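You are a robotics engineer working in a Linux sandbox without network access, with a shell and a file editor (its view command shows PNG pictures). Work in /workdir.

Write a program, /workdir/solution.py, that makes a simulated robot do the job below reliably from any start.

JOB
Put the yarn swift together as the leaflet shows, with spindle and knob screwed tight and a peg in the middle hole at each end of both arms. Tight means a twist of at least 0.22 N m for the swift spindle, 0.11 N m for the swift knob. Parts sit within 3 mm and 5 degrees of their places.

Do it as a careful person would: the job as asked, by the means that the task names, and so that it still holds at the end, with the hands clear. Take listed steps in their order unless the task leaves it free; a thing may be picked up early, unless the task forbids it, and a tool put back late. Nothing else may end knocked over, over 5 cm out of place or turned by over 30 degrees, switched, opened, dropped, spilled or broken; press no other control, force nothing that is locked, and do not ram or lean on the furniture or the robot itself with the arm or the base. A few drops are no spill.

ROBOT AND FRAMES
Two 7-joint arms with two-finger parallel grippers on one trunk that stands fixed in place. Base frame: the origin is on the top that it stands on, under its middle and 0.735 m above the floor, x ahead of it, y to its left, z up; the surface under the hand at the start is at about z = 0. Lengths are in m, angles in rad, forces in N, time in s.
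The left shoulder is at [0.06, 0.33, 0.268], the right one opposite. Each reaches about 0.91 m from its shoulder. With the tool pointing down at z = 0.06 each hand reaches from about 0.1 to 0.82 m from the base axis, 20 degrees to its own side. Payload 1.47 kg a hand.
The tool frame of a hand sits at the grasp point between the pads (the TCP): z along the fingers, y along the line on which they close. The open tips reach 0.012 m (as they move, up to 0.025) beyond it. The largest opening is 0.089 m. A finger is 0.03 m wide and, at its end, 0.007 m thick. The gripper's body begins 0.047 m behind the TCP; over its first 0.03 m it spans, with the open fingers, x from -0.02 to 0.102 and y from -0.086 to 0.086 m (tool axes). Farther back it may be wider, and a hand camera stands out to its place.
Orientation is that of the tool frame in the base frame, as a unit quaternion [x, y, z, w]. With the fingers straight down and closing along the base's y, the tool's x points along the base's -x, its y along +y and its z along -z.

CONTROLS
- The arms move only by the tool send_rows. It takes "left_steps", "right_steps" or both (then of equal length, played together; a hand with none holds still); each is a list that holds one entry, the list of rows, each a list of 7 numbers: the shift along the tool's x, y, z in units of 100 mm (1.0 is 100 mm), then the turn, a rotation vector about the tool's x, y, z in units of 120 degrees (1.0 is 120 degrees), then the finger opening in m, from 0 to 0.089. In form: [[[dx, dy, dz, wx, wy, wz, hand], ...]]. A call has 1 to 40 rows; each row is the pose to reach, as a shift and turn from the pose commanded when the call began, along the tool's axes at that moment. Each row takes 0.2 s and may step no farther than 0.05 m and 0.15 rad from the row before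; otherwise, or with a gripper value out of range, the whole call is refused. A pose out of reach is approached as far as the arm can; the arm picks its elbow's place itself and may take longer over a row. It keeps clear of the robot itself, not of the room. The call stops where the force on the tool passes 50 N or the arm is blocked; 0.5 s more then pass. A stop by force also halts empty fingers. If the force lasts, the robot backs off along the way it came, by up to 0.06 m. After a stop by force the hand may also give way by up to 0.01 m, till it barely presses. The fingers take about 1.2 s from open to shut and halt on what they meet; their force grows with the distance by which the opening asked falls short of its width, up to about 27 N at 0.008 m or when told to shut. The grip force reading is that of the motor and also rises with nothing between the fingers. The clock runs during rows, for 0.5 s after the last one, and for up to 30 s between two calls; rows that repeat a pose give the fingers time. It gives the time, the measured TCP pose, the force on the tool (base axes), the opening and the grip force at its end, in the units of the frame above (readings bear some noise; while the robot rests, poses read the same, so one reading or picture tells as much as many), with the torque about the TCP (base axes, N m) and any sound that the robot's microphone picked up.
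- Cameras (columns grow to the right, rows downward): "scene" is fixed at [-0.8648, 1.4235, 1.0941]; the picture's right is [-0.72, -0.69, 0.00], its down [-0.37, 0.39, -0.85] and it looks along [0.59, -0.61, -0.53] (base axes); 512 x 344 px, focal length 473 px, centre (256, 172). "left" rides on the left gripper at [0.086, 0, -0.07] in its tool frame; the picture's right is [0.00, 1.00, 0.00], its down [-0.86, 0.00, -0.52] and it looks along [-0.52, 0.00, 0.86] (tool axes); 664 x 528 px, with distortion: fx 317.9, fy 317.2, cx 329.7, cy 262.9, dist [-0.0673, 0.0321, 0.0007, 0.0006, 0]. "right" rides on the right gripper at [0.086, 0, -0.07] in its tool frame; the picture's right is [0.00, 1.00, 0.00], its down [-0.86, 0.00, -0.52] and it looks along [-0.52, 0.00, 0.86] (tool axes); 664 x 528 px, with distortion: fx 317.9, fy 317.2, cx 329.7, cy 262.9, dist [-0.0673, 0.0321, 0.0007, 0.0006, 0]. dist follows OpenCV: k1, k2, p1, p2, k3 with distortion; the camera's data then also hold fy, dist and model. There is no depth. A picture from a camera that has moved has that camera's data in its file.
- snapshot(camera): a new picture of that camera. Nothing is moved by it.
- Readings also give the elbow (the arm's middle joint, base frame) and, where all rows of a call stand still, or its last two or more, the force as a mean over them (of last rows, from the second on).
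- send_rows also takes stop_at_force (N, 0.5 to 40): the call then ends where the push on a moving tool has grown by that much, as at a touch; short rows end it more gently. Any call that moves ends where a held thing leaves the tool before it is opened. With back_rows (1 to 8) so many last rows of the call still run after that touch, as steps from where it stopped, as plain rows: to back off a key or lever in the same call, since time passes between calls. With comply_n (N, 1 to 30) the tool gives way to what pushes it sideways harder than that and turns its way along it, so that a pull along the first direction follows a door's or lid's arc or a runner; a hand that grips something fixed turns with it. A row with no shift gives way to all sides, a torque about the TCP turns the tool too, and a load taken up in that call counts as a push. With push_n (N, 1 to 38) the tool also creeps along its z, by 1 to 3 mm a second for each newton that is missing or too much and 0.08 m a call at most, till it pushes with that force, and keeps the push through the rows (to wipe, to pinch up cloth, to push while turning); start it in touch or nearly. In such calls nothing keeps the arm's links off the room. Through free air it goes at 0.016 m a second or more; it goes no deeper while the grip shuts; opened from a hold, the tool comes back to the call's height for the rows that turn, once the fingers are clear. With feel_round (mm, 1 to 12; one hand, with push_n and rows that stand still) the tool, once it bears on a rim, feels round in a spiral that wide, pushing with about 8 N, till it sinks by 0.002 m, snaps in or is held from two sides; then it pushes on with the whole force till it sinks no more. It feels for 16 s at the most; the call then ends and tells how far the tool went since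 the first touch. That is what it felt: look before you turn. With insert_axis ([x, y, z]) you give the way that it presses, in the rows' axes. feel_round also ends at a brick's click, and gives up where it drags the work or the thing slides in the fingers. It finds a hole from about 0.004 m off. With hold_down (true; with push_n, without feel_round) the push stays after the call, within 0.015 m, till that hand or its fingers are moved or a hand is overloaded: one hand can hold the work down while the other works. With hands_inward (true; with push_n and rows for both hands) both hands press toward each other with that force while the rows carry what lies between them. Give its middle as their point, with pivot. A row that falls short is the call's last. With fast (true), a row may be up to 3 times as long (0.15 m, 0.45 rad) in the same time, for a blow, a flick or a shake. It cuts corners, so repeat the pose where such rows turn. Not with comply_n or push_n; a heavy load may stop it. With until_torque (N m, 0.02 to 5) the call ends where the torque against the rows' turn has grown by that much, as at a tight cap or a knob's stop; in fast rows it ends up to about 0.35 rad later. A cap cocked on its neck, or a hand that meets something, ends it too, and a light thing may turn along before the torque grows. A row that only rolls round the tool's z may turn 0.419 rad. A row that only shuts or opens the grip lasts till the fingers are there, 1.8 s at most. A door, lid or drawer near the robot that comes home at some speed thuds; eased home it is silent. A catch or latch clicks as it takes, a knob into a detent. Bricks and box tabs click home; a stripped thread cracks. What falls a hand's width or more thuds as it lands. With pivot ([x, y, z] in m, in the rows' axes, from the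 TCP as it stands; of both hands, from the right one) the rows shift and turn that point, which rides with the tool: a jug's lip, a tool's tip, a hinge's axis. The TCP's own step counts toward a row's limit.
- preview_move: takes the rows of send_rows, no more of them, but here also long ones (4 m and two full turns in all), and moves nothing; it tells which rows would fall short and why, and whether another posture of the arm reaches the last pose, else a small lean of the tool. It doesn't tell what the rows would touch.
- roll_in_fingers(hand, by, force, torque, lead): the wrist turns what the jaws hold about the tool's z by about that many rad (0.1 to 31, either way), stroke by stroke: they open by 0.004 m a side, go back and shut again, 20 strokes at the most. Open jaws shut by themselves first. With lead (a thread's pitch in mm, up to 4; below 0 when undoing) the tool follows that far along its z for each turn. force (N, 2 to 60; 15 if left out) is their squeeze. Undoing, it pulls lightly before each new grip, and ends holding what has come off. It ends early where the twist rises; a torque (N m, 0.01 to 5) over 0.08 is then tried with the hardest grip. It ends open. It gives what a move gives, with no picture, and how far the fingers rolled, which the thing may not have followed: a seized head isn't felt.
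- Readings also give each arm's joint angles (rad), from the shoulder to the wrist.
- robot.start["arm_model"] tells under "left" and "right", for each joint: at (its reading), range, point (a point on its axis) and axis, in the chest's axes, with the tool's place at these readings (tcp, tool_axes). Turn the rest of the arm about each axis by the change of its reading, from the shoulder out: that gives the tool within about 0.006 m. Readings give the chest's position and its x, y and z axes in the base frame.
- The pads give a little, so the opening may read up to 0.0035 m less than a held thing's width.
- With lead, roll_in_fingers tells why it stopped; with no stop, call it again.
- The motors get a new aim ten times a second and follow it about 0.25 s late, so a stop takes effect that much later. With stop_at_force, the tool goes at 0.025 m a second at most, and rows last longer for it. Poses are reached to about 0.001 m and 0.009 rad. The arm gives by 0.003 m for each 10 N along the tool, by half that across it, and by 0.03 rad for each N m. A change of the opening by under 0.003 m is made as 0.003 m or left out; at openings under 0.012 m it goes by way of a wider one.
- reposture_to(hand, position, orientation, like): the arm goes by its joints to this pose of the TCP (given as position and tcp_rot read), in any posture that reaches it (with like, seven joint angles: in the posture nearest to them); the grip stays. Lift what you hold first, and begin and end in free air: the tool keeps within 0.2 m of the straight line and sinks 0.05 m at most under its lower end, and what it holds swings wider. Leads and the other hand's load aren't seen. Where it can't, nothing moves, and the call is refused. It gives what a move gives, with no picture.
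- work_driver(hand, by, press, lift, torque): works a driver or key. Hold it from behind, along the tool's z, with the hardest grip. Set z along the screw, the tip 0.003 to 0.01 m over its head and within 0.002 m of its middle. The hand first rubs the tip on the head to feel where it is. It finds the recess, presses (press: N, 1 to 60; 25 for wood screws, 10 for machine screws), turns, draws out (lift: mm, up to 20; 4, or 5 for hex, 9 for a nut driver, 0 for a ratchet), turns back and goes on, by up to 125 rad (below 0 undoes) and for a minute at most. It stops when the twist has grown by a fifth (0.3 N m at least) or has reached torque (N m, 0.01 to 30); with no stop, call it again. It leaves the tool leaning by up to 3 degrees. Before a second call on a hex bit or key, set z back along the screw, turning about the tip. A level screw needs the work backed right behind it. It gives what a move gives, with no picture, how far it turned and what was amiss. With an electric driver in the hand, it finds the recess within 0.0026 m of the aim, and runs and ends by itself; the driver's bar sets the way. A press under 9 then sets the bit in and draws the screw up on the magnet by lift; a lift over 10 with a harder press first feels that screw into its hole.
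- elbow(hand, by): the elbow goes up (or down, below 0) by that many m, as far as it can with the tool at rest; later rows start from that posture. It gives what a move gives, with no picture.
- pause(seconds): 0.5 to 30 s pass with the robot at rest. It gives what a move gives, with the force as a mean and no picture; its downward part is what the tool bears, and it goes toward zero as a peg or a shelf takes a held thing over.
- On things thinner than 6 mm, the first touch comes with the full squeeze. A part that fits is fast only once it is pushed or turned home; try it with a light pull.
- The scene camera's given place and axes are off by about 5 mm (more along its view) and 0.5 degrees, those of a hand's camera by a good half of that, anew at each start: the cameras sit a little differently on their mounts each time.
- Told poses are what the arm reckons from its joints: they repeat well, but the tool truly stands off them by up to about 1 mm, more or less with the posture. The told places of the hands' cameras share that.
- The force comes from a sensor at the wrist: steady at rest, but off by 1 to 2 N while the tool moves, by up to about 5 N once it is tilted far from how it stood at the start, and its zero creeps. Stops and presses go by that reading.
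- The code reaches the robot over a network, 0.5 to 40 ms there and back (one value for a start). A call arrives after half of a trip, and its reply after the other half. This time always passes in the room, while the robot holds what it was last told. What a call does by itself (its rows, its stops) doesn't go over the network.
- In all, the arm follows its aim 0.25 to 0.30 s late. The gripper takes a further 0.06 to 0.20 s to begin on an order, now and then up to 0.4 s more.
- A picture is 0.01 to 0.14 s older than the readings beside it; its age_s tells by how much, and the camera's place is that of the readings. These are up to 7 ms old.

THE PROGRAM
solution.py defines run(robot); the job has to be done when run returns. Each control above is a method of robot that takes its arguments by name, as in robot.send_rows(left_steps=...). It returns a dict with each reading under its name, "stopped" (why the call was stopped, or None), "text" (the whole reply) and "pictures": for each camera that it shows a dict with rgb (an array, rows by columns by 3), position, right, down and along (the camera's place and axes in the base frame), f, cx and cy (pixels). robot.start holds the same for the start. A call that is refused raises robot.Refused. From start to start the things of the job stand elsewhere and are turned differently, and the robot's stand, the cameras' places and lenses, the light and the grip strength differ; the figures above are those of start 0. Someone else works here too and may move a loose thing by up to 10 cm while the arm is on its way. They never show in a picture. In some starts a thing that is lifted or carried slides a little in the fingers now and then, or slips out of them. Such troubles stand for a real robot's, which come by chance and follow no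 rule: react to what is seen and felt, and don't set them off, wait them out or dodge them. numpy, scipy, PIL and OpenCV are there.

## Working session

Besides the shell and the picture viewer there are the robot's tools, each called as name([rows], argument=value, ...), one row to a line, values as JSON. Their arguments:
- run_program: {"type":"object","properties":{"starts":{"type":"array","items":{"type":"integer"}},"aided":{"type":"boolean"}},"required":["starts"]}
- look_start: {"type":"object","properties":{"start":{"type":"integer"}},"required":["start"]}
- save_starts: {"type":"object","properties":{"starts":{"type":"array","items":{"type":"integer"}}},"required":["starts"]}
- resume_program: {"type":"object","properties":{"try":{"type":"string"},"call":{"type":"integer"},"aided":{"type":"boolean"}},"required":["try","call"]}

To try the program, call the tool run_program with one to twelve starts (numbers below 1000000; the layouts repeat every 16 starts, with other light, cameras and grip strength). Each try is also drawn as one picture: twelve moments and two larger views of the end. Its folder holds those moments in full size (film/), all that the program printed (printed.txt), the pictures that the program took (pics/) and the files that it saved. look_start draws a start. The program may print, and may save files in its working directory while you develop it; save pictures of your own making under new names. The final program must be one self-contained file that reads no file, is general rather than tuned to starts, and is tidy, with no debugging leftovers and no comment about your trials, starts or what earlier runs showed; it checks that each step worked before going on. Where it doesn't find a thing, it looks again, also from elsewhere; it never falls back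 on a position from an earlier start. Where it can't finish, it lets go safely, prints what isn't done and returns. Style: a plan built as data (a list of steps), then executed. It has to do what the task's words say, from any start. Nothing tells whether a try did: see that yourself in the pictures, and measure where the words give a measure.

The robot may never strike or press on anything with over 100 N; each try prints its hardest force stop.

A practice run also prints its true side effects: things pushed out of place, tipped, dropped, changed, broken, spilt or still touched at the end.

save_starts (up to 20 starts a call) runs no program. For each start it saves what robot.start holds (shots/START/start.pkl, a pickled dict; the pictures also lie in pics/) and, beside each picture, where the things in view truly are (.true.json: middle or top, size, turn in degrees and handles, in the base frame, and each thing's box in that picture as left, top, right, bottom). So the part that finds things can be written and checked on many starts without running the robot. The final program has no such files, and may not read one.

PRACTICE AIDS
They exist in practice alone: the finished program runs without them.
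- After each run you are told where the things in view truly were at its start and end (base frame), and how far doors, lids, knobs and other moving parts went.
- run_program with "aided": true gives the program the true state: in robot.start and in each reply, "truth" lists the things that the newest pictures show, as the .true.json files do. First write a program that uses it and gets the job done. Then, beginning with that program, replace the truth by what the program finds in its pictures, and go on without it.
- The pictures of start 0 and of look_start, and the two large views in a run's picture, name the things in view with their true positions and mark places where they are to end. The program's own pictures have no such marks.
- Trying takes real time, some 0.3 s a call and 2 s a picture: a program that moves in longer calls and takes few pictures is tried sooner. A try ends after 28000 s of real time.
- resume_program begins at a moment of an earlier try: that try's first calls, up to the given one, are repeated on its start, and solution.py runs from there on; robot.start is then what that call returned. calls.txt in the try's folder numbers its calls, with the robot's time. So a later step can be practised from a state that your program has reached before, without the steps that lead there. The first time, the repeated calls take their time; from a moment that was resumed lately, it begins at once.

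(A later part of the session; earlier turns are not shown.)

```bash
cd /workdir && cat src/f_job.py
```

```text
# ---------------------------------------------------------------- the job

STROKE = (-0.75, -5.45)     # the tool's twist at the beginning and the end of a screwing stroke
TRIES = 3                   # to put a part in, each after a fresh look
ATTEMPTS = 4                # for each step


class Job(Bench):
    """The steps that the plan is made of."""
    home = None     # the pose in which the lower foot was found

    def take_stock(self, step):
        """Find the board and all the parts."""
        views = self.survey()
        every = sum(views.values(), [])
        self.scene.find_board(every)
        foot = self.parts['lower foot']
        found = self.scene.search(foot, every, around=self.scene.board.middle, radius=0.13)
        if found is None:
            raise Setback('the lower foot is not seen on the board')
        foot.pose = found.pose
        for hand in self.hands:
            self.calibrate(hand, foot, views[hand])
        for part in self.parts.values():
            if part.shape is not RACK:
                found = self.scene.search(part, every)
                part.pose = found.pose if found else part.pose
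        self.scene.find_board(every)
        pegs = np.array([part.pose[:2, 3] for part in self.scene.known() if part.shape is PEG])
        if len(pegs) > 1:
            row = np.linalg.svd(pegs - pegs.mean(0))[2][0]
            self.parts['rack'].pose = pose((*pegs.mean(0), BOARD_TOP), (0, 0, heading(row)))
        backward = foot.pose[:3, 0] @ self.scene.board.pose[:3, 0] < 0
        self.home = foot.pose = squared(foot) @ about(z=PI * backward)
        foot.base = self.scene.board

    # Putting a part on

    def seat(self, step):
        return self.parts[step.on].pose @ step.offset

    def put(self, step):
        """Bring a part to its seat, and see that it sits there."""
        part, seat, partner = self.parts[step.part], self.seat(step), self.partner(step)
        if not part.base:
            self.make_room(part.at(seat))
            uncrossed = [hand for hand in self.hands if not partner or hand.outward * (seat - partner.pose)[1, 3] > -0.15]
            hand = self.fetch(part, seat, uncrossed)
            self.insert(hand, step)
            self.sight_swift(views := [hand.look()])
            if self.in_place(part, views):
                return
        if not self.still_on(part):
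            raise Setback(f'the {part.name} is not seen in its place')

    def still_on(self, part):
        """Whether a mounted part is seen in its place from above; if not, it counts as loose again."""
        self.sight_swift(views := self.overlook(part.middle))
        if not self.in_place(part, views):
            part.base = None
        return part.base is not None

    def make_room(self, bar):
        """Clear loose parts away from where a bar is to go."""
        for other in self.scene.known(bar) if bar.shape.length else ():
            if not other.base and other.shape not in (BLOCK, RACK) and in_the_way(other, bar):
                self.set_down(self.pick(other, self.hands).hand)

    def choose_seating(self, hand, step):
        """How to turn the load on its seat, so that the hand has room and reach."""
        terrain, options, here = Terrain(self.scene, 0.004, hand.load), [], hand.polar(hand.aim, hand.twist)
        for turn in turns(hand.load.shape):
            tcp = shift(z=step.rest) @ self.seat(step) @ turn @ inv(hand.grip)
            if terrain.clearance(apply(tcp, gripper_points(round(hand.width + 0.014, 3)))) > -0.003:
                there = hand.polar(tcp)
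                cost = hand.strain(tcp) + 0.1 * abs(there[1] + there[3] - here[1] - here[3])
                if hand.load.shape is KNOB:     # leave the wrist a whole stroke
                    cost += abs(there[3] - STROKE[0])
                if hand.load.shape is PEG:      # an arm's rocking is best seen from its side
                    cost += 0.5 * abs(tcp[:3, 0] @ self.seat(step)[:3, 0])
                options.append(Option(cost, hand, tcp, step.entry - step.rest + 0.03))
        tcp = self.first_in_reach(options, f'to the place of the {step.part}').tcp
        return inv(shift(z=step.rest) @ self.seat(step)) @ tcp @ hand.grip

    def insert(self, hand, step):
        """Sight the load and its seat in one picture, bring them together and let go."""
        part = hand.load
        for _ in range(TRIES):
            turn = self.choose_seating(hand, step)
            self.travel(hand, shift(z=step.entry + 0.03) @ self.seat(step) @ turn @ inv(hand.grip))
            if self.partner(step) and self.other(hand).opening > 0:
                self.hold_peg(self.other(hand), self.partner(step))
            view, free_force = hand.look(), hand.force
            self.sight_load(hand, view)
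            self.sight_swift([view])
            goal = self.seat(step) @ turn @ inv(hand.grip)
            hand.glide(shift(z=step.entry + 0.004) @ goal, 0.01)
            if step.enter(self, hand, step, free_force):
                break
            hand.rise(goal[2, 3] + step.entry + 0.01 - hand.aim[2, 3], 0.004)
        else:
            raise Setback(f'the {part.name} does not go into its place')
        self.release(hand)
        part.pose, part.base = shift(z=step.rest) @ self.seat(step), self.parts[step.on]
        hand.rise(HOVER)
        self.empty_hands()

    def feel_in(self, hand, step, free_force):
        """Bring the load home by feel alone."""
        return hand.sink((hand.tcp - hand.load.pose + self.seat(step))[2, 3] + step.rest, free_force)

    def catch_thread(self, hand, step, free_force):
        """Feel the load onto its thread and give it a first turn; it is on if it then holds against a light pull."""
        if not self.feel_in(hand, step, free_force):
            return False
        hand.roll(hand.twist - STROKE[1], 0.12, push_n=5, until_torque=0.15)
        hand.ease(free_force)
        holds = hand.send(line(hand.aim, shift(z=0.005) @ hand.aim, 0.0005), stop_at_force=2)
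        hand.ease(free_force)
        return holds

    def steer_in(self, hand, step, _):
        """Lower a peg into a free arm.  That rocks on the spindle at the least push, so a touch is seen, not felt."""
        peg, arm = hand.load, self.parts[step.on]

        def offset():
            """The hole's place, and the way to it from the peg's tip."""
            seen = fit([arm], [hand.look()], ROCKING, others=self.scene.known(arm))
            if seen.share() < 0.4:
                raise Setback(f'the {arm.name} is not seen under the {peg.name}')
            hole = (seen.pose @ step.offset)[:3, 3]
            return hole[2], hole - apply(peg.pose, [(0, 0, -step.entry)])[0]

        self.sight_load(hand, hand.look())
        level, way = offset()
        top = hand.tcp[2, 3] + way[2]
        for depth in (0.0065, step.entry - 0.0015):
            for radius in RADII[:8]:
                centre = shift(*way[:2], top - depth - hand.aim[2, 3]) @ hand.aim
                hand.send(line(hand.aim, centre, 0.001), stop_at_force=3)
                if radius:
                    hand.circle(centre, radius, 0)
                height, way = offset()
                if height > level - 0.001:
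                    break
            else:
                return False
            way = np.zeros(3)
        for _ in range(7):      # till the shoulder bears on the arm
            hand.send([shift(z=-0.0007) @ hand.aim])
            if offset()[0] < level - 0.0006:
                return True
        return False

    def enter_peg(self, hand, step, free_force):
        held = self.other(hand).opening == 0
        return (self.feel_in if held else self.steer_in)(hand, step, free_force)

    def partner(self, step):
        """The peg, if there is one, that already stands in the arm on which the step puts another."""
        return next((part for part in self.mounted() if part.shape is PEG and part.base.name == step.on), None)

    def hold_peg(self, hand, peg):
        """Grip a peg where it stands, so that its arm cannot rock and shake it out."""
        grasp = self.first_in_reach(self.grasp_options(peg, None, [hand]), f'to hold the {peg.name}')
        grip = inv(peg.pose) @ grasp.tcp
        self.travel(hand, grasp.hover)
        hand.set_opening(grasp.opening)
        self.sight_swift([hand.look()])
        self.close_on(hand, peg, peg.pose @ grip)
        hand.load = None

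    # Screwing

    def on_axis(self, hand, part, twist):
        """The tool's pose for turning a standing part."""
        place = apply(part.pose, [(0, 0, 0.008 + TIP)])[0]
        return pose(place) @ tool(heading(place - hand.shoulder) + twist)

    def turner(self, part):
        return min(self.hands, key=lambda hand: hand.strain(self.on_axis(hand, part, -PI)))

    def straddle(self, hand, part, twist):
        """Come down round a mounted part, with open fingers."""
        self.travel(hand, shift(z=HOVER) @ self.on_axis(hand, part, twist))
        hand.set_opening(part.shape.width + 0.016)
        self.sight_swift([hand.look()])
        hand.descend(self.on_axis(hand, part, twist), f'the {part.name}')

    def let_go(self, hand):
        self.release(hand)
        hand.aim = hand.tcp
        hand.rise(HOVER)

    def screw(self, step):
        """Turn a part down its thread, stroke by stroke, till it comes to bear on its seat."""
        part = self.parts[step.part]
        hand = self.turner(part)
        self.straddle(hand, part, STROKE[0])
        for _ in range(14):
            hand.set_opening(0.0)
            if hand.roll(hand.twist - STROKE[1], 0.12, push_n=7, until_torque=0.15):
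                break
            hand.set_opening(part.shape.width + 0.012)
            part.pose = shift(z=max(self.seat(step)[2, 3] - part.pose[2, 3], -0.0009)) @ part.pose
            hand.aim = hand.tcp
            hand.roll(hand.twist - STROKE[0], 0.4)
            hand.glide(self.on_axis(hand, part, STROKE[0]))
        else:
            raise Setback(f'the {part.name} turns and turns without coming to bear')
        self.let_go(hand)
        part.pose = self.seat(step)
        self.sight_swift(views := [hand.look()])
        if not self.in_place(part, views) and not self.in_place(part, self.overlook(part.middle)):
            raise Setback(f'the {part.name} has stopped turning, but is not seen down on its seat')

    def centre(self, step):
        """If the swift has crept over the board, slide it back by the part on its axis."""
        part, foot = self.parts[step.part], self.parts['lower foot']
        distance, angle = apart(foot.pose, self.home)
        if distance > 0.002 or angle > 0.03:
            hand = self.turner(part)
            self.straddle(hand, part, np.clip(hand.twist, STROKE[1], STROKE[0]))
            hand.set_opening(0.0)
            move = self.home @ inv(foot.pose)
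            hand.play(line(hand.aim, move @ hand.aim, 0.002, 0.02))
            self.let_go(hand)
            for each in self.mounted():
                each.pose = move @ each.pose
            self.sight_swift([hand.look()])

    def steady(self):
        """Hold a foot by its end, leaning away from the middle.  Returns the hand that holds it."""
        feet, options = [self.parts['lower foot'], self.parts['upper foot']], []
        terrain = Terrain(self.scene, 0.003, *feet)
        for hand, foot, end, pitch in itertools.product(self.hands, feet, (0, PI), (-0.4, -0.25, -0.55)):
            tcp = foot.pose @ about(z=end) @ shift(0.1, 0, 0.018) @ tool(PI, pitch) @ shift(z=-0.015)
            side = hand.outward * (tcp - foot.pose)[1, 3]
            if side > -0.03 and terrain.clearance(apply(tcp, gripper_points(0.048))) > 0:
                turner = self.other(hand).strain(self.on_axis(self.other(hand), feet[0], -PI))
                options.append(Option(hand.strain(tcp) + turner + abs(pitch + 0.4) - 15 * side, hand, tcp))
        hold = self.first_in_reach(options, 'to hold the feet')
        hand, grip = hold.hand, inv(feet[0].pose) @ hold.tcp
        self.travel(hand, hold.hover)
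        hand.set_opening(0.048)
        self.sight_swift([hand.look()])
        hand.descend(feet[0].pose @ grip, 'the foot')
        hand.set_opening(0.0)
        return hand

    def tighten(self, step):
        """Twist a part till it bears the torque.  The feet are kept still by the other hand, or by a push."""
        part, holder, options = self.parts[step.part], None if step.push else self.steady(), []
        for hand, twist in itertools.product([self.other(holder)] if holder else self.hands, np.arange(-4.9, -0.7, 0.3)):
            tcp = self.on_axis(hand, part, twist)
            cost = hand.strain(tcp) + apart(hand.aim, tcp)[0]
            if holder:      # keep the camera on the far side
                cost += 10 * (tcp @ about(z=0.2))[:3, 0] @ (holder.tcp - tcp)[:3, 3]
            options.append(Option(cost, hand, tcp))
        chosen = self.first_in_reach(options, f'to the {part.name}')
        hand, twist = chosen.hand, chosen.hand.polar(chosen.tcp)[3]
        self.straddle(hand, part, twist)
        push = {'push_n': step.push} if step.push else {}
        for torque in step.torques:     # a weak grip slips before it reaches the first
            hand.set_opening(0.0)
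            if tight := hand.roll(0.48, 0.012, until_torque=torque, **push):
                break
            self.release(hand)
            hand.glide(self.on_axis(hand, part, twist))
        for each in filter(None, (hand, holder)):
            self.let_go(each)
            self.park(each)
        if not tight:
            self.screw(step)
            raise Setback(f'the {part.name} did not bear the twist')

    # Finishing

    def square_arms(self, step):
        """Press on the arms beside the knob, and swing them till they lie over the feet."""
        foot, knob = self.parts['lower foot'], self.parts['knob']
        arms = [part for part in self.mounted() if part.shape in ARMS]
        for _ in range(4):
            swing = np.mean([wrap(heading(arm.pose[:3, 0]) - heading(foot.pose[:3, 0]), PI / 2) for arm in arms])
            if abs(swing) < 0.035:
                return
            hand = self.turner(knob)
            self.straddle(hand, knob, -PI)
            hand.lower(arms[0].pose[2, 3] + arms[0].shape.height + TIP - 0.006, 3, 0.001)
            hand.roll(swing, 0.02, push_n=8)
            hand.aim = hand.tcp
            hand.rise(HOVER, 0.005)
            for arm in arms:
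                arm.pose = arm.pose @ about(z=-swing)
            self.sight_swift([hand.look()])
        raise Setback('the arms do not stay over the feet')

    def recount(self):
        """Find again any peg that has left its hole."""
        for peg in [part for part in self.mounted() if part.shape is PEG and not self.still_on(part)]:
            self.seek(peg)

    def inspect(self, step):
        """See that all the pegs still stand; put back those that do not, and then look again."""
        self.recount()
        missing = [each for each in step.steps if not self.parts[each.part].base]
        for each in missing:
            self.put(each)
        if missing:
            raise Setback('pegs had left their holes')

    def empty_hands(self):
        for hand in self.hands:
            hand.aim = hand.tcp
            if hand.load is None and hand.opening == 0:
                self.let_go(hand)
        for hand in self.hands:
            if hand.load is not None:
                self.set_down(hand)

    def carry_out(self, step):
        """Do a step; after a setback, start it anew with empty hands and a fresh look.  Returns whether it is done."""
        for attempt in range(ATTEMPTS):
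            try:
                if attempt:
                    self.empty_hands()
                if attempt and self.mounted():
                    self.find_swift()
                    self.recount()
                for hand in self.hands:
                    if hand.skewed:
                        self.park(hand)
                step.action(self, step)
                return True
            except (Setback, self.left.robot.Refused) as setback:
                print(f'{step}: {setback}')
        return False

    def withdraw(self):
        """Leave with empty hands; a load that finds no free spot is lowered where it is till it rests."""
        try:
            self.empty_hands()
        except Setback as setback:
            print(setback)
        for hand in self.hands:
            try:
                if hand.load is not None:
                    hand.lower(0.0, 3, 0.003)
                    self.let_go(hand)
                self.park(hand)
            except Setback as setback:
                print(setback)


@dataclass
class Step:
    action: object
    part: str = ''
    on: str = ''                    # the part that it is placed by
    offset: np.ndarray = None       # its place in that part's frame
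    entry: float = 0.0              # how far above its place it meets the rim or the tip
    rest: float = 0.0               # how far above its place it comes to rest on a thread
    enter: object = Job.feel_in     # how it is brought home from there
    torques: tuple = ()             # the twist to reach, and the least that will do
    push: float = 0.0
    steps: tuple = ()               # whose work is looked over

    def __str__(self):
        return f"{self.action.__name__.replace('_', ' ')} {self.part}".strip()


PARTS = {'lower foot': LOWER_FOOT, 'upper foot': UPPER_FOOT, 'lower arm': LOWER_ARM, 'upper arm': UPPER_ARM,
         **{f'peg {k}': PEG for k in range(1, 5)}, 'spindle': SPINDLE, 'knob': KNOB,
         'lower ring': RING, 'upper ring': RING, 'block': BLOCK, 'rack': RACK}
CROSSWISE = about(z=PI / 2)
SPINDLE_PLACE = ('spindle', 'lower foot', shift(z=0.022))
KNOB_PLACE = ('knob', 'spindle', shift(z=0.0584))
PEG_STEPS = tuple(Step(Job.put, f'peg {k}', arm, shift(end * PEG_HOLES[1], 0, 0.018), entry=0.016, enter=Job.enter_peg)
                  for k, (arm, end) in enumerate(itertools.product(('lower arm', 'upper arm'), (-1, 1)), 1))

PLAN = [
    Step(Job.take_stock),
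    Step(Job.put, 'upper foot', 'lower foot', CROSSWISE, entry=0.022),
    Step(Job.put, *SPINDLE_PLACE, entry=0.0165, rest=0.0063),
    Step(Job.screw, *SPINDLE_PLACE),
    Step(Job.centre, *SPINDLE_PLACE),
    Step(Job.tighten, *SPINDLE_PLACE, torques=(0.4, 0.3)),
    Step(Job.put, 'lower ring', 'spindle', shift(z=0.0244), entry=0.0446),
    Step(Job.put, 'lower arm', 'lower foot', shift(z=0.0544), entry=0.0366),
    Step(Job.put, 'upper arm', 'lower arm', CROSSWISE, entry=0.0276),
    Step(Job.put, 'upper ring', 'spindle', shift(z=0.0504), entry=0.0186),
    Step(Job.put, *KNOB_PLACE, entry=0.0106, rest=0.0074, enter=Job.catch_thread),
    Step(Job.screw, *KNOB_PLACE),
    Step(Job.centre, *KNOB_PLACE),
    Step(Job.tighten, *KNOB_PLACE, torques=(0.21, 0.16), push=10),
    Step(Job.square_arms),
    *PEG_STEPS,
    Step(Job.square_arms),
    Step(Job.inspect, steps=PEG_STEPS),
]


def run(robot):
    job = Job(robot, [Part(name, shape) for name, shape in PARTS.items()])
    left_over = list(itertools.dropwhile(job.carry_out, PLAN))
    job.withdraw()
    print('Not done: ' + ', '.join(map(str, left_over)) if left_over else 'The swift is put together.')
```

```bash
cd /workdir && cat src/b_see.py
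```

```text
# ---------------------------------------------------------------- pictures

SHOULDERS = {'left': np.array([0.06, 0.33, 0.268]), 'right': np.array([0.06, -0.33, 0.268])}
# The robot's own pieces on the table, as convex solids: the arms' bases and the mast between them.
STANDS = [*(lathe((radius, 0), (radius, top)) + shoulder * (1, 1, 0)
            for shoulder in SHOULDERS.values() for radius, top in ((0.062, 0.012), (0.049, 0.5))),
          lathe((0.047, 0), (0.04, 0.06)), box((-0.13, 0.07), (-0.025, 0.025), (0.09, 0.105)),
          lathe((0.018, 0.1), (0.018, 0.5)) - (0.007, 0, 0)]


def finger_reach(opening):
    """How far the finger tips stand beyond the TCP."""
    return float(np.interp(opening, (0.03, 0.04, 0.05, 0.07, 0.089), (0.025, 0.024, 0.0229, 0.0186, 0.0121)))


def finger_boxes(opening):
    """The fingers and their links in the tool's frame, as (xs, ys, zs)."""
    inner, tip = opening / 2, finger_reach(opening)
    pieces = ((0.015, 0.007, 0.0, 0.02), (0.015, 0.013, 0.018, 0.04), (0.018, 0.024, 0.036, 0.06),
              (0.018, 0.045, 0.055, 0.085))
    return [((-wide, wide), (side * inner, side * (inner + thick)), (tip - end, tip - start))
            for side in (-1, 1) for wide, thick, start, end in pieces]


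class View:
    """A picture of a hand camera.  mount is that camera's correction: a shift and a turn in its own axes."""

    def __init__(self, picture, mount, tcp, opening):
        self.image = cv2.GaussianBlur(picture['rgb'].astype(np.float32), (0, 0), 0.7)
        axes = np.column_stack([picture['right'], picture['down'], picture['along']])
        self.told = pose(picture['position'], Rotation.from_matrix(axes).as_rotvec())
        self.focal = np.array([picture['f'], picture.get('fy', picture['f'])])
        self.centre = np.array([picture['cx'], picture['cy']])
        self.distortion = picture.get('dist', (0, 0, 0, 0, 0))
        self.mount, self.tcp, self.opening = mount, tcp, opening
        self.refresh()

    def refresh(self):
        """Take up the present correction, and mask what the gripper hides."""
        self.camera = self.told @ pose(self.mount[:3], self.mount[3:])
        self.free = np.ones(self.image.shape[:2], np.uint8)
        for piece in finger_boxes(self.opening):
            self.paint(self.free, apply(self.tcp, box(*piece)), 0)
        self.free[-50:] = 0
        self.free = cv2.erode(self.free, np.ones((5, 5), np.uint8), borderValue=0)

    def paint(self, image, corners, value):
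        if self.depth(corners).min() > 0.005:
            cv2.fillConvexPoly(image, cv2.convexHull(self.project(corners).round().astype(np.int32)), value)

    def depth(self, points):
        return (points - self.camera[:3, 3]) @ self.camera[:3, 2]

    def rays(self, points):
        local = (points - self.camera[:3, 3]) @ self.camera[:3, :3]
        return local[..., :2] / np.maximum(local[..., 2:], 0.005)

    def project(self, points):
        k1, k2, p1, p2, k3 = self.distortion
        x, y = np.moveaxis(self.rays(points), -1, 0)
        r = np.minimum(x * x + y * y, 2.5)
        gain = 1 + r * (k1 + r * (k2 + r * k3))
        bent = [x * gain + 2 * p1 * x * y + p2 * (r + 2 * x * x), y * gain + 2 * p2 * x * y + p1 * (r + 2 * y * y)]
        return np.stack(bent, -1) * self.focal + self.centre

    def sample(self, image, pixels):
        """Values of an image at a 2-d array of pixel places; 0 outside it."""
        return cv2.remap(image, pixels.clip(-9, 9999).astype(np.float32), None, cv2.INTER_LINEAR)

    def shows(self, pixels):
        return self.sample(self.free, pixels) > 0


# ---------------------------------------------------------------- fitting outlines

FLAT = (0.01, 0.01, 0.0003, 0.002, 0.002, 0.2)      # how far a pose may be off: x, y, z and turns about them
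LEANING = (0.01, 0.01, 0.004, 0.3, 0.3, 0.2)
STANDING = (0.01, 0.01, 0.0003, 0.3, 0.3, 0.2)
LEVEL = (0.005, 0.005, 1e-6, 1e-6, 1e-6, 0.05)
ROCKING = (0.002, 0.002, 0.0003, 0.01, 0.03, 0.02)
IN_PLACE = (0.003, 0.003, 0.0003, 0.04, 0.04, 0.04)
BETWEEN_FINGERS = (0.003, 0.003, 0.0005, 0.005, 0.005, 0.03)
IN_FINGERS = (0.002, 0.001, 0.0005, 0.01, 0.05, 0.01)    # along and about the tool's axes
SLIDING = (0.006, 0.001, 0.004, 0.02, 0.2, 0.02)
MOUNT_SLACK = (0.003, 0.003, 0.005, 0.006, 0.006, 0.006)
PICTURE_DRIFT = 1.0                                 # pixels


class Silhouette:
    """The outline of a convex solid in a view."""

    def __init__(self, view, corners, paint):
        rays = view.rays(corners)
        order = cv2.convexHull((rays * 1000).astype(np.float32), returnPoints=False).ravel()
        sides = np.roll(rays[order], -1, 0) - rays[order]
        self.corners, self.paint, self.top = corners[order], paint, corners[:, 2].max()
        self.depths = np.maximum(view.depth(self.corners), 0.005)
        self.lengths = norm(sides, axis=1) + 1e-12
        self.normals = np.column_stack([sides[:, 1], -sides[:, 0]]) / self.lengths[:, None]
        self.offsets = (rays[order] * self.normals).sum(1)

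    def points(self, spacing):
        """Points of the solid, evenly spread along the outline, and its outward normals there."""
        ends = np.concatenate([[0], np.cumsum(np.minimum(self.lengths, 3))])
        along = np.arange(spacing / 2, ends[-1], spacing)
        side = np.searchsorted(ends, along) - 1
        following = (side + 1) % len(self.corners)
        share = (along - ends[side]) / np.diff(ends)[side]
        near, far = (1 - share) / self.depths[side], share / self.depths[following]
        share = (far / (near + far))[:, None]
        return self.corners[side] * (1 - share) + self.corners[following] * share, self.normals[side]

    def covers(self, rays):
        return (rays @ self.normals.T - self.offsets).max(1) < 0


def silhouettes(view, part):
    return [Silhouette(view, apply(part.pose, corners), paint) for corners, paint in part.shape.solids]


BORDER, CREASE, FAINT = 0, -1, -2       # labels of outline points; k > 0 is the rim of the kth bore


def outline(view, part, own, foreign):
    """Where a part should show edges: points, outward normals, paints and labels."""
    shape, pixel, to_part = part.shape, 1 / view.focal[0], inv(part.pose)
    facing = np.sign(apply(to_part, [view.camera[:3, 3]])[0, 2])
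    pieces = []
    for solid, (corners, paint) in zip(own, shape.solids):
        covers = [each for each in own if each is not solid] + foreign
        pieces.append((solid, 4 * pixel, FAINT if paint == 'steel' else BORDER, covers, None))
        if paint != 'steel' and shape is not BOARD:
            rim = corners if shape.length else corners[norm(corners[:, :2], axis=1) > 0.88 * corners[:, 0].max()]
            face = rim[facing * rim[:, 2] > (facing * rim[:, 2]).max() - 0.0015]
            pieces.append((Silhouette(view, apply(part.pose, face), 'crease'), 4 * pixel,
                           CREASE if shape.length else FAINT, covers, solid))
    for label, (x, z, radius) in enumerate(shape.bores, 1):
        rim = Silhouette(view, apply(part.pose, circle(radius, z, x)), 'bore')
        pieces.append((rim, rim.lengths.sum() / 16, label, foreign, None))
    found = []
    for piece, spacing, label, covers, within in pieces:
        points, normals = piece.points(spacing)
        if len(points):
            keep = view.shows(view.project(points)[None])[0] & (view.depth(points) > 0.02)
            rays, out = view.rays(points), 1.5 * pixel * normals
            for cover in covers:
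                keep &= ~(cover.covers(rays + out) & (cover.paint == piece.paint))
                keep &= ~((cover.covers(rays + out) | cover.covers(rays - out)) & (cover.top > points[:, 2] + 0.001))
            if within is not None:
                keep &= within.covers(rays + 2 * out)
            if shape.length and shape is not BOARD:     # a bar's lower edges are lost in its shadow
                keep &= np.abs(apply(to_part, points)[:, 2] - shape.height * (facing < 0)) > 0.001
            count = keep.sum()
            found.append((points[keep], normals[keep], np.tile(PAINTS[piece.paint], (count, 1, 1)),
                          np.full(count, label), np.full(count, piece.paint in ('bore', 'crease'))))
    return [np.concatenate(column) for column in zip(*found)]


def find_edges(view, pixels, normals, paints, by_brightness, reach):
    """Offset and strength of the likeliest edge along each normal, within reach pixels."""
    steps = np.arange(-reach - 2, reach + 2.01, 0.5)
    lines = pixels[:, None] + steps[None, :, None] * normals[:, None]
    across = (normals[:, ::-1] * (-1, 1))[:, None]
    colour = sum(view.sample(view.image, lines + k * across) for k in (-1.2, 0, 1.2)) / 3
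    slope = np.einsum('nsc,npc->nsp', colour[:, :-2] - colour[:, 2:], paints).max(2)
    free = view.shows(lines)
    peak = free[:, :-2] & free[:, 2:] & (slope >= np.roll(slope, 1, 1)) & (slope > np.roll(slope, -1, 1))
    peak[:, [0, -1]] = False
    index, steps = np.arange(1, len(steps) - 1), steps[1:-1]
    inner, outer = (colour[:, (index + k).clip(0, len(index) + 1)] + 4 for k in (-3, 3))
    light_in, light_out = inner.sum(2, keepdims=True), outer.sum(2, keepdims=True)
    change = norm(inner / light_in - outer / light_out, axis=2) + 0.08 * np.abs(np.log(light_in / light_out))[..., 0]
    score = np.where(by_brightness[:, None], slope, change * np.sqrt((slope / 12).clip(0, 1)))
    best = (score * peak * np.exp(-0.6 * (steps / reach) ** 2)).argmax(1).clip(1, len(steps) - 2)
    rows = np.arange(len(best))
    before, at, after = (slope[rows, best + k] for k in (-1, 0, 1))
    offset = steps[best] + (0.25 * (before - after) / np.minimum(before - 2 * at + after, -1e-6)).clip(-0.3, 0.3)
    return offset, at * peak[rows, best]


@dataclass
class Fit:
    parts: list         # at their fitted poses
    marks: np.ndarray   # per outline point: view, part, label, whether on an edge, whether red just inside

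    def share(self, view=None, part=None, label=None):
        """The share of the chosen outline points that lie on an edge."""
        marks = self.marks[(self.marks[:, 2] != FAINT) | (self.marks[:, 3] > 0)]
        for column, wanted in enumerate((view, part, label)):
            if wanted is not None:
                marks = marks[marks[:, column] == wanted]
        return marks[:, 3].sum() / max(len(marks), 12)

    @property
    def quality(self):
        """From 0 to 1: how well the first part fits, by its edges, its middle hole and its colour."""
        shape, own = self.parts[0].shape, self.marks[(self.marks[:, 1] == 0) & (self.marks[:, 2] == BORDER)]
        edges = (self.share(part=0) + max((self.share(view, 0) for view in set(own[:, 0])), default=0)) / 2
        red = own[:, 4].sum() / max(len(own), 1)
        plausible = red > 0.3 if shape.solids[0][1] == 'red' else red < 0.6
        return (0.6 * edges + 0.4 * self.share(part=0, label=1) if shape.bores else edges) * (1 if plausible else 0.5)

    @property
    def pose(self):
        return self.parts[0].pose


def fit(parts, views, slack, frame=None, swing=0.0, reach=8, others=(), mount=None):
    """Move the parts as one body, about the frame's origin and axes, till their outlines lie on the views' edges.

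    The swift's arms may also swing singly about the frame's z.  Others only hide things.  A given mount is fitted as well.
    The unknowns are: the body's pose, the swings, a small drift of each picture, and the mount.
    """
    frame = parts[0].pose if frame is None else frame
    local = [inv(frame) @ part.pose for part in parts]
    swings = [max(swing * (part.shape in ARMS), 1e-7) for part in parts]
    drifts = [PICTURE_DRIFT if len(views) > 1 else 1e-3] * 2 * len(views)
    slack = np.concatenate([slack, swings, drifts, MOUNT_SLACK if mount is not None else []])
    state = np.concatenate([np.zeros(6 + len(swings) + len(drifts)), mount if mount is not None else []])
    drift = state[6 + len(swings):][:len(drifts)].reshape(-1, 2)
    hiding = [[solid for other in others for solid in silhouettes(view, other)] for view in views]

    def moved():
        body = frame @ pose(state[:3], state[3:6])
        return body, [part.at(body @ about(z=state[6 + k]) @ local[k]) for k, part in enumerate(parts)]

    marks = np.zeros((0, 5), int)
    for span in [r for r in (20, 14, 11, 8, 6, 4) if r <= reach] + [3, 2, 2]:
        body, now = moved()
        rows, edges, labels, reds = [], [], [], []
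        for v, view in enumerate(views):
            solids = [silhouettes(view, part) for part in now]
            for k, part in enumerate(now):
                foreign = hiding[v] + [solid for j, group in enumerate(solids) if j != k for solid in group]
                edge = outline(view, part, solids[k], foreign)
                if not edge or len(edge[0]) < 3:
                    continue
                points, normals, paints, label, by_brightness = edge
                pixels = view.project(points)
                pull = ((view.project(points + 1e-5 * np.eye(3)[:, None]) - pixels) * normals).sum(2).T / 1e-5
                twist = np.cross(points - body[:3, 3], pull) @ body[:3, :3]
                row = [pull @ frame[:3, :3], twist, twist[:, 2:] * (np.arange(len(parts)) == k),
                       np.kron(np.arange(len(views)) == v, normals)]
                if mount is not None:
                    axes = view.camera[:3, :3]
                    row += [-pull @ axes, -np.cross(points - view.camera[:3, 3], pull) @ axes]
                rows.append(np.hstack(row))
                edges.append(find_edges(view, pixels + drift[v], normals, paints, by_brightness, span))
                labels += [(v, k, each) for each in label]
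                inside = view.sample(view.image, (pixels + drift[v] - 2.5 * normals)[None])[0] + 3
                reds += list(inside[:, 0] > 1.35 * inside[:, 1])
        if not rows:
            break
        rows, (offset, strength) = np.vstack(rows), np.hstack(edges)
        step = np.zeros(len(state))
        for round_ in range(6):
            scale = max(0.6, span / (1 + round_) / 1.5)
            weight = ((strength - 2) / 8).clip(0, 1) / (1 + ((offset - rows @ step) / scale) ** 2) ** 2 / (2 * scale) ** 2
            step = np.linalg.solve(rows.T @ (rows * weight[:, None]) + np.diag(slack ** -2.0),
                                   rows.T @ (weight * offset) - state / slack ** 2)
        state += step
        marks = np.column_stack([labels, (np.abs(offset - rows @ step) < 1.3) & (strength > 4), reds])
        if mount is not None:
            mount[:] = state[-6:]
            for view in views:
                view.refresh()
    return Fit(moved()[1], marks)
```

```bash
cd /workdir && cat src/c_find.py; cat mk.py; cat shim.py; cat ed.py
```

```text
# ---------------------------------------------------------------- finding things

CELL = 0.002    # of the maps
UPRIGHT, LYING = np.eye(4), about(y=PI / 2)
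SPINDLE_DIP = 0.28      # the spindle lies on its collar alone, or also on its tip
RESTS = {SPINDLE: [LYING], PEG: [UPRIGHT, LYING], KNOB: [UPRIGHT, LYING]}


def disc(diameter):
    cells = int(diameter / CELL) | 1
    return cv2.getStructuringElement(cv2.MORPH_ELLIPSE, (cells, cells))


def spread(views, points):
    """What the views show at a grid of points, as maps of how red, green, white and hole-like it is there."""
    total, weights = np.zeros((4, *points.shape[:2]), np.float32), np.full(points.shape[:2], 1e-3, np.float32)
    for view in views:
        clear = view.free.copy()
        for solid in STANDS:
            view.paint(clear, np.minimum(solid, (1, 1, 0.105)), 0)
        pixels, depth = view.project(points), view.depth(points)
        weight = (view.sample(clear, pixels) * (depth > 0.03) / (depth ** 2 + 0.01)).astype(np.float32)
        if weight.any():
            red, green, blue = np.log(np.moveaxis(view.sample(view.image, pixels), -1, 0) + 3)
            total += weight * np.stack([((red - green - 0.22) / 0.15).clip(0, 1) * (blue - green > -0.85),
                                        ((green - red - 0.02) / 0.08).clip(0, 1) * (green > blue),
                                        cv2.morphologyEx(blue, cv2.MORPH_TOPHAT, disc(0.042)).clip(0, 0.5) * 2,
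                                        cv2.morphologyEx(green, cv2.MORPH_BLACKHAT, disc(0.016)).clip(0, 0.7) / 0.7])
            weights += weight
    maps = dict(zip(('red', 'green', 'white', 'bore'), total / weights))
    return dict(maps, steel=maps['white'])


def grid(low, high):
    """Points at height 0; rows go along y and columns along x."""
    x, y = np.meshgrid(np.arange(low[0], high[0], CELL), np.arange(low[1], high[1], CELL))
    return np.stack([x, y, np.zeros_like(x)], -1)


def fill(image, corners, origin, value):
    """Draw the plan of a convex solid into a map whose first cell lies at origin."""
    cells = ((corners[:, :2] - origin) / CELL * 16).round().astype(np.int32)
    cv2.fillConvexPoly(image, cv2.convexHull(cells), value, shift=4)


def templates(shape, frame):
    """Kernels, by kind of map, that answer to the shape lying so, with its middle over the origin."""
    half = math.ceil(np.abs(apply(frame, shape.corners)[:, :2]).max() / CELL) + 6
    masks, whole = {}, np.zeros((2 * half + 1,) * 2, np.uint8)
    for corners, paint in shape.solids:
        for mask in (masks.setdefault(paint, np.zeros_like(whole)), whole):
            fill(mask, apply(frame, corners), -half * CELL, 1)
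    margins = {paint: cv2.dilate(mask, disc(0.018)) * (1 - whole) for paint, mask in masks.items()}
    if shape.bores and frame[2, 2] > 0.9:
        masks['bore'] = np.zeros_like(whole)
        for x, z, radius in shape.bores:
            fill(masks['bore'], apply(frame, circle(radius - 0.0015, z, x)), -half * CELL, 1)
        margins['bore'] = whole * (1 - cv2.dilate(masks['bore'], disc(0.008)))
    return {paint: (mask / mask.sum() - 0.8 * margins[paint] / margins[paint].sum()).astype(np.float32)
            for paint, mask in masks.items() if paint != 'pale'}


def squared(part, dip=SPINDLE_DIP):
    """The nearest pose in which the part stands or lies squarely on the table, the board or the rack."""
    up = part.pose[2, :3]
    if part.shape.length or abs(up[2]) > 0.7:
        rest = np.sign(up) * (np.abs(up) == np.abs(up).max())
    else:
        rest = up * (1, 1, 0) + (0, 0, -dip * (part.shape is SPINDLE and up[2] < -dip / 2))
    frame = pose(part.middle, -lean(part.pose[:3, :3] @ rest)) @ shift(*-part.middle) @ part.pose
    if part.shape is PEG and rest[2] > 0.5:
        return shift(z=RACK_TOP - frame[2, 3]) @ frame
    lowest = apply(frame, part.shape.corners)[:, 2].min()
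    return shift(z=BOARD_TOP * (lowest > BOARD_TOP / 2) - lowest) @ frame


def measure(part, views, others=(), reach=8):
    """The best fit of a loose part near its pose; it is taken to lean only where that fits clearly better."""
    def attempt(frame, slack, span):
        guess = part.at(frame)
        return fit([guess], views, slack, shift(*guess.middle), reach=span, others=others)

    in_hole = part.shape is PEG and tilt(part.pose) < 0.6
    leaning = STANDING if in_hole else LEANING
    free, retries = attempt(part.pose, leaning, reach), []
    if 0.2 < free.quality < 0.8 and part.shape.length:
        retries = [squared(free.parts[0]) @ shift(x) for x in (-0.016, -0.008, 0.008, 0.016)]
    elif 0.2 < free.quality < 0.8 and part.shape in (RING, KNOB):
        retries = [pose(free.parts[0].middle, (0.55 * math.cos(way), 0.55 * math.sin(way), 0))
                   @ shift(z=-part.shape.height / 2) for way in np.arange(6) * PI / 3]
    elif free.quality < 0.6 and in_hole:
        retries = [levelled(part.pose) @ about(size * math.cos(way), size * math.sin(way))
                   for size in (0.15, 0.3) for way in np.arange(12) * PI / 6]
    free = max([free] + [attempt(frame, leaning, 6) for frame in retries], key=lambda each: each.quality)
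    square = attempt(squared(free.parts[0]), FLAT, 6)
    return square if square.quality > free.quality - (0.02 if part.shape.length else 0.08) else free


class Scene:
    """What is known of the table: the board and the things on and around it."""

    def __init__(self, parts, board=None):
        self.parts = {part.name: part for part in parts}
        self.board = board

    def known(self, *without):
        return [part for part in self.parts.values()
                if part.pose is not None and part.name not in [other.name for other in without]]

    def off_board(self, points):
        """How far points lie outside the board's edge; below 0 on the board."""
        local = apply(inv(self.board.pose), points)
        return (np.abs(local[..., :2]) - (BOARD.length / 2, BOARD.width / 2)).max(-1)

    def ground(self, points):
        return BOARD_TOP * (self.off_board(points) < 0)

    def leaflet(self, points):
        """The height to keep above for the leaflet, which leans back from the board's far edge."""
        local = apply(inv(self.board.pose), points)
        beyond = local[..., 1] - BOARD.width / 2 - 0.012
        return (beyond * 1.4).clip(0, LEAFLET_TOP) * (np.abs(local[..., 0]) < 0.36)

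    def find_board(self, views):
        """The board's x runs along it to the right, and its y away from the robot."""
        points = grid((-0.2, -0.9), (0.8, 0.9)) + (0, 0, BOARD_TOP)
        green = cv2.morphologyEx((spread(views, points)['green'] > 0.5).astype(np.uint8), cv2.MORPH_OPEN, disc(0.02))
        _, patches, sizes, _ = cv2.connectedComponentsWithStats(cv2.dilate(green, disc(0.07)))
        cells = points[(patches == sizes[1:, cv2.CC_STAT_AREA].argmax() + 1) & (green > 0)] if green.any() else []
        if len(cells) * CELL ** 2 < 0.3 * BOARD.length * BOARD.width:
            raise Setback('the green board is not in the pictures')
        middle, size, angle = cv2.minAreaRect(cells[:, :2].astype(np.float32))
        yaw = wrap(math.radians(angle) + PI / 2 * (size[0] < size[1]) + PI / 2, PI) - PI / 2
        guess = Part('board', BOARD, pose((*middle, 0), (0, 0, yaw)))
        self.board = fit([guess], views, FLAT, reach=14, others=self.known()).parts[0]

    def candidates(self, part, rest, views, around, radius):
        """Poses, best first, at which the maps look like the part resting so."""
        area = apply(self.board.pose, box((-0.68, 0.68), (-0.45, 0.3), (0,)))[:, :2]
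        low, high = area.min(0), area.max(0)
        if around is not None:
            margin = radius + part.shape.length / 2 + 0.05
            low, high = np.maximum(low, around[:2] - margin), np.minimum(high, around[:2] + margin)
        if (high - low).min() < 0.05:
            return []
        points, frame = grid(low, high), rest @ shift(z=-part.shape.height / 2)
        frame = shift(z=-apply(frame, part.shape.corners)[:, 2].min()) @ frame
        floor, upright = self.ground(points), rest[2, 2] > 0.9
        feature = part.shape.bores[-1][1] if part.shape.bores else 0.93 * part.shape.height
        level = apply(frame, [(0, 0, feature if upright else part.shape.height / 2)])[0, 2]
        maps = spread(views, points + (floor + level)[..., None] * (0, 0, 1))
        taken = (self.leaflet(points) > 0.02).astype(np.uint8)
        for other in self.known(part):
            for corners, _ in other.shape.solids:
                fill(taken, apply(other.pose, corners), low, 1)
        extent = norm(apply(frame, part.shape.corners)[:, :2], axis=1).max()
        if part.shape.length:
            yaws = np.arange(0, PI, 0.006 / extent)
        else:
            yaws = [0.0] if abs(rest[2, 2]) > 0.9 else np.arange(0, 2 * PI, 0.008 / extent)
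        best, which = np.full(floor.shape, -9.0, np.float32), np.zeros(floor.shape)
        maps = {paint: each * (1 - taken) for paint, each in maps.items()}
        for yaw in yaws:
            score = sum(cv2.filter2D(maps[paint], -1, kernel, borderType=cv2.BORDER_CONSTANT)
                        for paint, kernel in templates(part.shape, about(z=yaw) @ frame).items())
            which[score > best] = yaw
            best = np.maximum(best, score)
        peaks = (best == cv2.dilate(best, disc(0.03))) & (best > 0.2) & (taken == 0)
        if around is not None:
            peaks &= norm(points[..., :2] - around[:2], axis=2) < radius
        order = np.argsort(2 * self.off_board(points[peaks]).clip(0) - best[peaks])[:8]
        return [pose(point + (0, 0, z), (0, 0, yaw)) @ frame
                for point, z, yaw in zip(points[peaks][order], floor[peaks][order], which[peaks][order])]

    def search(self, part, views, around=None, radius=0.2):
        """The best fit of the part in the views, however it rests; None if it is not there."""
        others, best = self.known(part), None
        rests = RESTS.get(part.shape, [UPRIGHT])
        for frame in (frame for rest in rests for frame in self.candidates(part, rest, views, around, radius)):
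            guess = part.at(frame)
            near = sorted((view for view in views if view.shows(view.project(guess.middle)[None, None]).all()),
                          key=lambda view: norm(view.camera[:3, 3] - guess.middle))[:3]
            found = measure(guess.at(squared(guess)), near, others, 6)
            if found.quality > (best.quality if best else 0.55) and all(
                    other.gap([found.parts[0].middle]) > 0 for other in others):
                best = found
                if best.quality > 0.88:
                    break
        return best
"""mk.py final | mk.py [from=RUN:STEP] [stop=N] [x=FILE]"""
import sys,glob,base64,pickle
A=dict(a.split('=') if '=' in a else (a,1) for a in sys.argv[1:])
src='\n\n\n'.join(open(f).read().strip('\n') for f in sorted(glob.glob('/workdir/src/*.py')))+'\n'
if 'final' not in A:
    state,call,step='',0,0
    if 'from' in A:
        run,k=A['from'].split(':');raw=open(f'/workdir/runs/{run}/state_{k}.pkl','rb').read();d=pickle.loads(raw)
        state,call,step=base64.b64encode(raw).decode(),d['call'],int(A.get('step',d['step'] if isinstance(d['step'],int) else 99))
        print('resume',run,'call',call,'step',step)
    src+=f"\nRESUME_STATE={state!r}\nRESUME_CALL={call}\nRESUME_STEP={step}\nSTOP_STEP={int(A.get('stop',99))}\n"+open('/workdir/shim.py').read()
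    if 'x' in A: src+='\n'+open(A['x']).read()
compile(src,'solution.py','exec');open('/workdir/solution.py','w').write(src)


# ================================================================ DEV SHIM
import pickle, base64, time, traceback, os
np.set_printoptions(precision=4, suppress=True, linewidth=200)
_LOG = open('log.txt', 'w')
def log(*a):
    print(*a, file=_LOG, flush=True)
def _p(T):
    if T is None: return 'None'
    e = Rotation.from_matrix(T[:3, :3]).as_euler('ZYX', degrees=True)
    return '(%.1f %.1f %.1f y%.1f t%.1f)' % (*(T[:3, 3] * 1000), e[0], np.degrees(tilt(T)))
class _Robot:
    def __init__(s, robot):
        s._r = robot; s.start = robot.start; s.Refused = robot.Refused; s.n = RESUME_CALL; s.shots = []; s.truth = robot.start.get('truth'); s.t = 0
    def __getattr__(s, name):
        def f(**kw):
            r = getattr(s._r, name)(**kw)
            s.n += 1
            if name == 'preview_move':
                if not r['text'].startswith('every'): log('      preview:', r['text'][:240])
                return r
            s.t = r.get('time', s.t)
            if r.get('truth'): s.truth = r['truth']
            if name != 'snapshot':
                side = kw.get('hand') or ('left' if 'left_steps' in kw else 'right')
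                o = {k: v for k, v in kw.items() if 'steps' not in k}
                ex = ' | '.join(l for l in r['text'].split('\n') if not l.startswith(('left_', 'right_', 'chest', 'time', 'left joints', 'right joints', 'truth')))
                ex = ex.replace("the force on the tool changed by as much as was asked; the commanded pose now lies on the row's line, as far along as the tool got", 'TOUCH').replace('the torque grew by the amount asked; the commanded pose is now the measured one', 'TORQUE')
                log('      #%d %.0fs %s %s n%d %s' % (s.n, s.t, name[:4], side[0], len(kw.get(side + '_steps', [[]])[0]), o or ''), np.round(np.array(r[side + '_position']) * 1000, 1), 'w%.1f' % (r[side + '_width'] * 1000),
                    'F', np.round(r[side + '_wrist_force'], 1), 'T', np.round(r[side + '_ft_torque'], 2), 'J%s' % np.round(r[side + '_joint angles'], 1).tolist(), ex[:260])
            else:
                s.last = r
            return r
        return f
def _snap(): return {p.name: (p.pose, p.base and p.base.name) for p in JOB.parts.values()}
_look = Hand.look
def _dev_look(s):
    v = _look(s); R = s.robot; pic = dict(R.last['pictures'][s.side])
    pic['rgb'] = cv2.imencode('.jpg', pic['rgb'], [cv2.IMWRITE_JPEG_QUALITY, 97, cv2.IMWRITE_JPEG_SAMPLING_FACTOR, cv2.IMWRITE_JPEG_SAMPLING_FACTOR_444])[1]
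    R.shots.append(dict(call=R.n, side=s.side, pic=pic, tcp=s.tcp, w=s.width, mount=s.mount.copy(), truth=R.last.get('truth'), grip=s.grip, load=s.load and s.load.name,
                        before=_snap()))
    log('      #%d shot %d %s' % (R.n, len(R.shots) - 1, s.side)); return v
Hand.look = _dev_look
def terr(part):
    T = JOB.left.robot.truth
    if not T or part.pose is None: return ''
    key = {'lower foot': 'lower swift foot', 'upper foot': 'upper swift foot'}.get(part.name, [w for w in part.name.split() if w not in ('lower', 'upper')][0])
    T = [x for x in T if key in x['name'] and ('arm' not in part.name or (x['tilt'] > 90) == ('upper' in part.name))]
    if not T: return ''
    c = part.shape.corners; mid = apply(part.pose, [(c.min(0) + c.max(0)) / 2])[0]
    x = min(T, key=lambda x: norm(x['centre'] - mid)); return 'err %s true %s y%.0f t%d' % (np.round((mid - x['centre']) * 1000, 1), x['centre'], x['yaw'], x['tilt'])
def truth(*keys):
    for x in JOB.left.robot.truth or []:
        if any(k in x['name'] for k in keys): log('   T', x['name'], x['centre'], x['yaw'], x['tilt'])
def _after(cls, name, text):
    f = getattr(cls, name, None)
    if f is None: return
    def g(s, *a, **k):
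        t0 = time.process_time()
        try: r = f(s, *a, **k)
        except Setback as e:
            log('  !', name, e); raise
        if name in ('locate', 'sight_load', 'sight_swift', 'close_on') and JOB.left.robot.shots: JOB.left.robot.shots[-1]['after'] = _snap()
        try: tx = text(s, r, *a, **k)
        except Exception as e: tx = repr(e)
        log('   ', name, tx, '%.1fs' % (time.process_time() - t0)); return r
    g.__name__ = name
    setattr(cls, name, g)
_fit = fit
FITS = []
def fit(*a, **k):
    global LAST
    LAST = _fit(*a, **k); FITS.append(LAST); del FITS[:-60]
    if a[2] is ROCKING:
        h = next(h for h in JOB.hands if h.load); tip = apply(h.load.pose, [(0, 0, -0.016)])[0]; t = apply(inv(LAST.pose), [tip])[0]; e = np.sign(t[0])
        log('    rock sh%.2f hole z %.2f  tip radial %.2f tang %.2f depth %.2f' % (LAST.share(), 1000 * apply(LAST.pose, [(e * 0.145, 0, 0.018)])[0, 2], 1000 * (e * t[0] - 0.145), 1000 * e * t[1], 1000 * (0.018 - t[2])))
    return LAST
def chosen(part):
    return next((f for f in FITS[::-1] if any(p.pose is part.pose for p in f.parts)), LAST)
_after(Scene, 'search', lambda s, r, p, *a, **k: (p.name, r and ('q%.2f' % r.quality, _p(r.pose), terr(r.parts[0]))))
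_after(Bench, 'calibrate', lambda s, r, h, *a: (h.side, np.round(h.mount * 1000, 1).tolist(), 'q%.2f' % LAST.quality))
_after(Bench, 'locate', lambda s, r, p, h: (p.name, 'q%.2f' % chosen(p).quality, _p(p.pose), terr(p)))
_after(Bench, 'close_on', lambda s, r, h, p, t: (p.name, 'sh%.2f' % LAST.share(), _p(LAST.pose), terr(LAST.parts[0]), 'grip', _p(h.grip)))
_after(Bench, 'sight_load', lambda s, r, h, v: ('sh%.2f q%.2f' % (chosen(h.load).share(), chosen(h.load).quality), 'grip', _p(h.grip), terr(h.load)))
def _sw(s, r, *a):
    L = chosen(s.parts['lower foot'])
    return ('sh%.2f' % L.share(), [(p.name, '%.2f' % L.share(part=k), _p(p.pose)) for k, p in enumerate(L.parts) if p.shape.length and p.name != 'upper foot'], terr(L.parts[0]))
_after(Bench, 'sight_swift', _sw)
_after(Bench, 'first_in_reach', lambda s, r, o, what, *a: '%s: %s %s c%.2f %s %s' % (what, r.hand.side[0].upper(), np.round(r.hand.polar(r.tcp), 2).tolist(), r.cost, r.opening or '', '' if r.direct or not r.part else 'INDIRECT'))
for _n in ('feel_in', 'catch_thread', 'steer_in', 'enter_peg'):
    _after(Job, _n, lambda s, r, h, st, f: (r, 'over floor %.1f' % (((h.load.pose - s.seat(st))[2, 3] - st.rest) * 1000), 'free', np.round(f, 1)))
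_after(Bench, 'in_place', lambda s, r, p, v: (p.name, bool(r), 'sh%.2f' % LAST.share(), 'd%.1f' % (1000 * apart(LAST.pose, p.pose)[0]), _p(LAST.pose), terr(LAST.parts[0])))
_after(Job, 'steady', lambda s, r: r.side)
_after(Job, 'hold_peg', lambda s, r, h, p: (h.side, h.force.round(1)))
ALL_STEPS = list(PLAN)
for _s in PLAN: _s.enter = getattr(Job, _s.enter.__name__)
_after(Bench, 'set_down', lambda s, r, h: '')
_init = Job.__init__
def _dev_init(s, robot, *a):
    global JOB
    _init(s, robot, *a); JOB = s
    if RESUME_STATE:
        st = pickle.loads(base64.b64decode(RESUME_STATE))
        s.scene.board = Part('board', BOARD, st['board']); s.home = st.get('home', st['parts']['lower foot'][0])
        for n, (T, m, *_) in st['parts'].items():
            if m is True: m = next((x.on for x in ALL_STEPS if x.part == n), 'board')
            if n in s.parts: s.parts[n].pose, s.parts[n].base = T, s.parts.get(m, s.scene.board) if m else None
        for h, d in zip(s.hands, st['hands']):
            h.__dict__.update(d); h.load = h.load and s.parts[h.load]
Job.__init__ = _dev_init
def checkpoint(k):
    s = JOB; n = s.left.robot.n
    if s.scene.board is not None:
        pickle.dump(dict(call=n, step=k, home=s.home, board=s.scene.board.pose, parts=_snap(),
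                         hands=[dict(mount=h.mount, aim=h.aim, opening=h.opening, grip=h.grip, source=h.source, load=h.load and h.load.name) for h in s.hands]), open('state_%s.pkl' % k, 'wb'))
    log('=== STEP', k, 'call', n)
SEEN = []
def dump(): pickle.dump(JOB.left.robot.shots, open('shots.pkl', 'wb'))
def _wrap_step(k, st):
    act = st.action
    def a(job, step):
        checkpoint(k if k not in SEEN else '%dr%d' % (k, SEEN.count(k))); SEEN.append(k); log('===', act.__name__, step.part)
        try: act(job, step)
        except Setback as e:
            log('  !!', e); dump(); raise
        for p in job.mounted(): log('      M', p.name, _p(p.pose), terr(p))
        dump()
    a.__name__ = act.__name__; a.__doc__ = act.__doc__
    st.action = a
_run = run
def run(robot):
    R = _Robot(robot)
    for k, st in enumerate(PLAN): _wrap_step(k, st)
    del PLAN[STOP_STEP:]
    n = len(PLAN)
    del PLAN[:RESUME_STEP]
    t0 = time.process_time()
    try:
        _run(R); checkpoint(n)
        if 'experiment' in globals(): experiment(JOB)
    except Exception:
        log(traceback.format_exc()); print(traceback.format_exc()[-700:])
    finally:
        pickle.dump(R.shots, open('shots.pkl', 'wb'))
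        print('calls', R.n, 'shots', len(R.shots), 'sim %.0f cpu %.0f' % (R.t, time.process_time() - t0))
def path(f): return '/workdir/'+(f if '.' in f else f'src/{f}.py')
def sub(f,*pairs):
    f=path(f);s=open(f).read()
    for a,b in zip(pairs[::2],pairs[1::2]):
        assert s.count(a)==1,(f,s.count(a),a)
        s=s.replace(a,b)
    open(f,'w').write(s)
def cut(f,a,b,new):
    f=path(f);s=open(f).read();assert s.count(a)==1,(a,s.count(a));i=s.index(a);j=s.index(b,i+1) if b else len(s)
    open(f,'w').write(s[:i]+new+s[j:])
```

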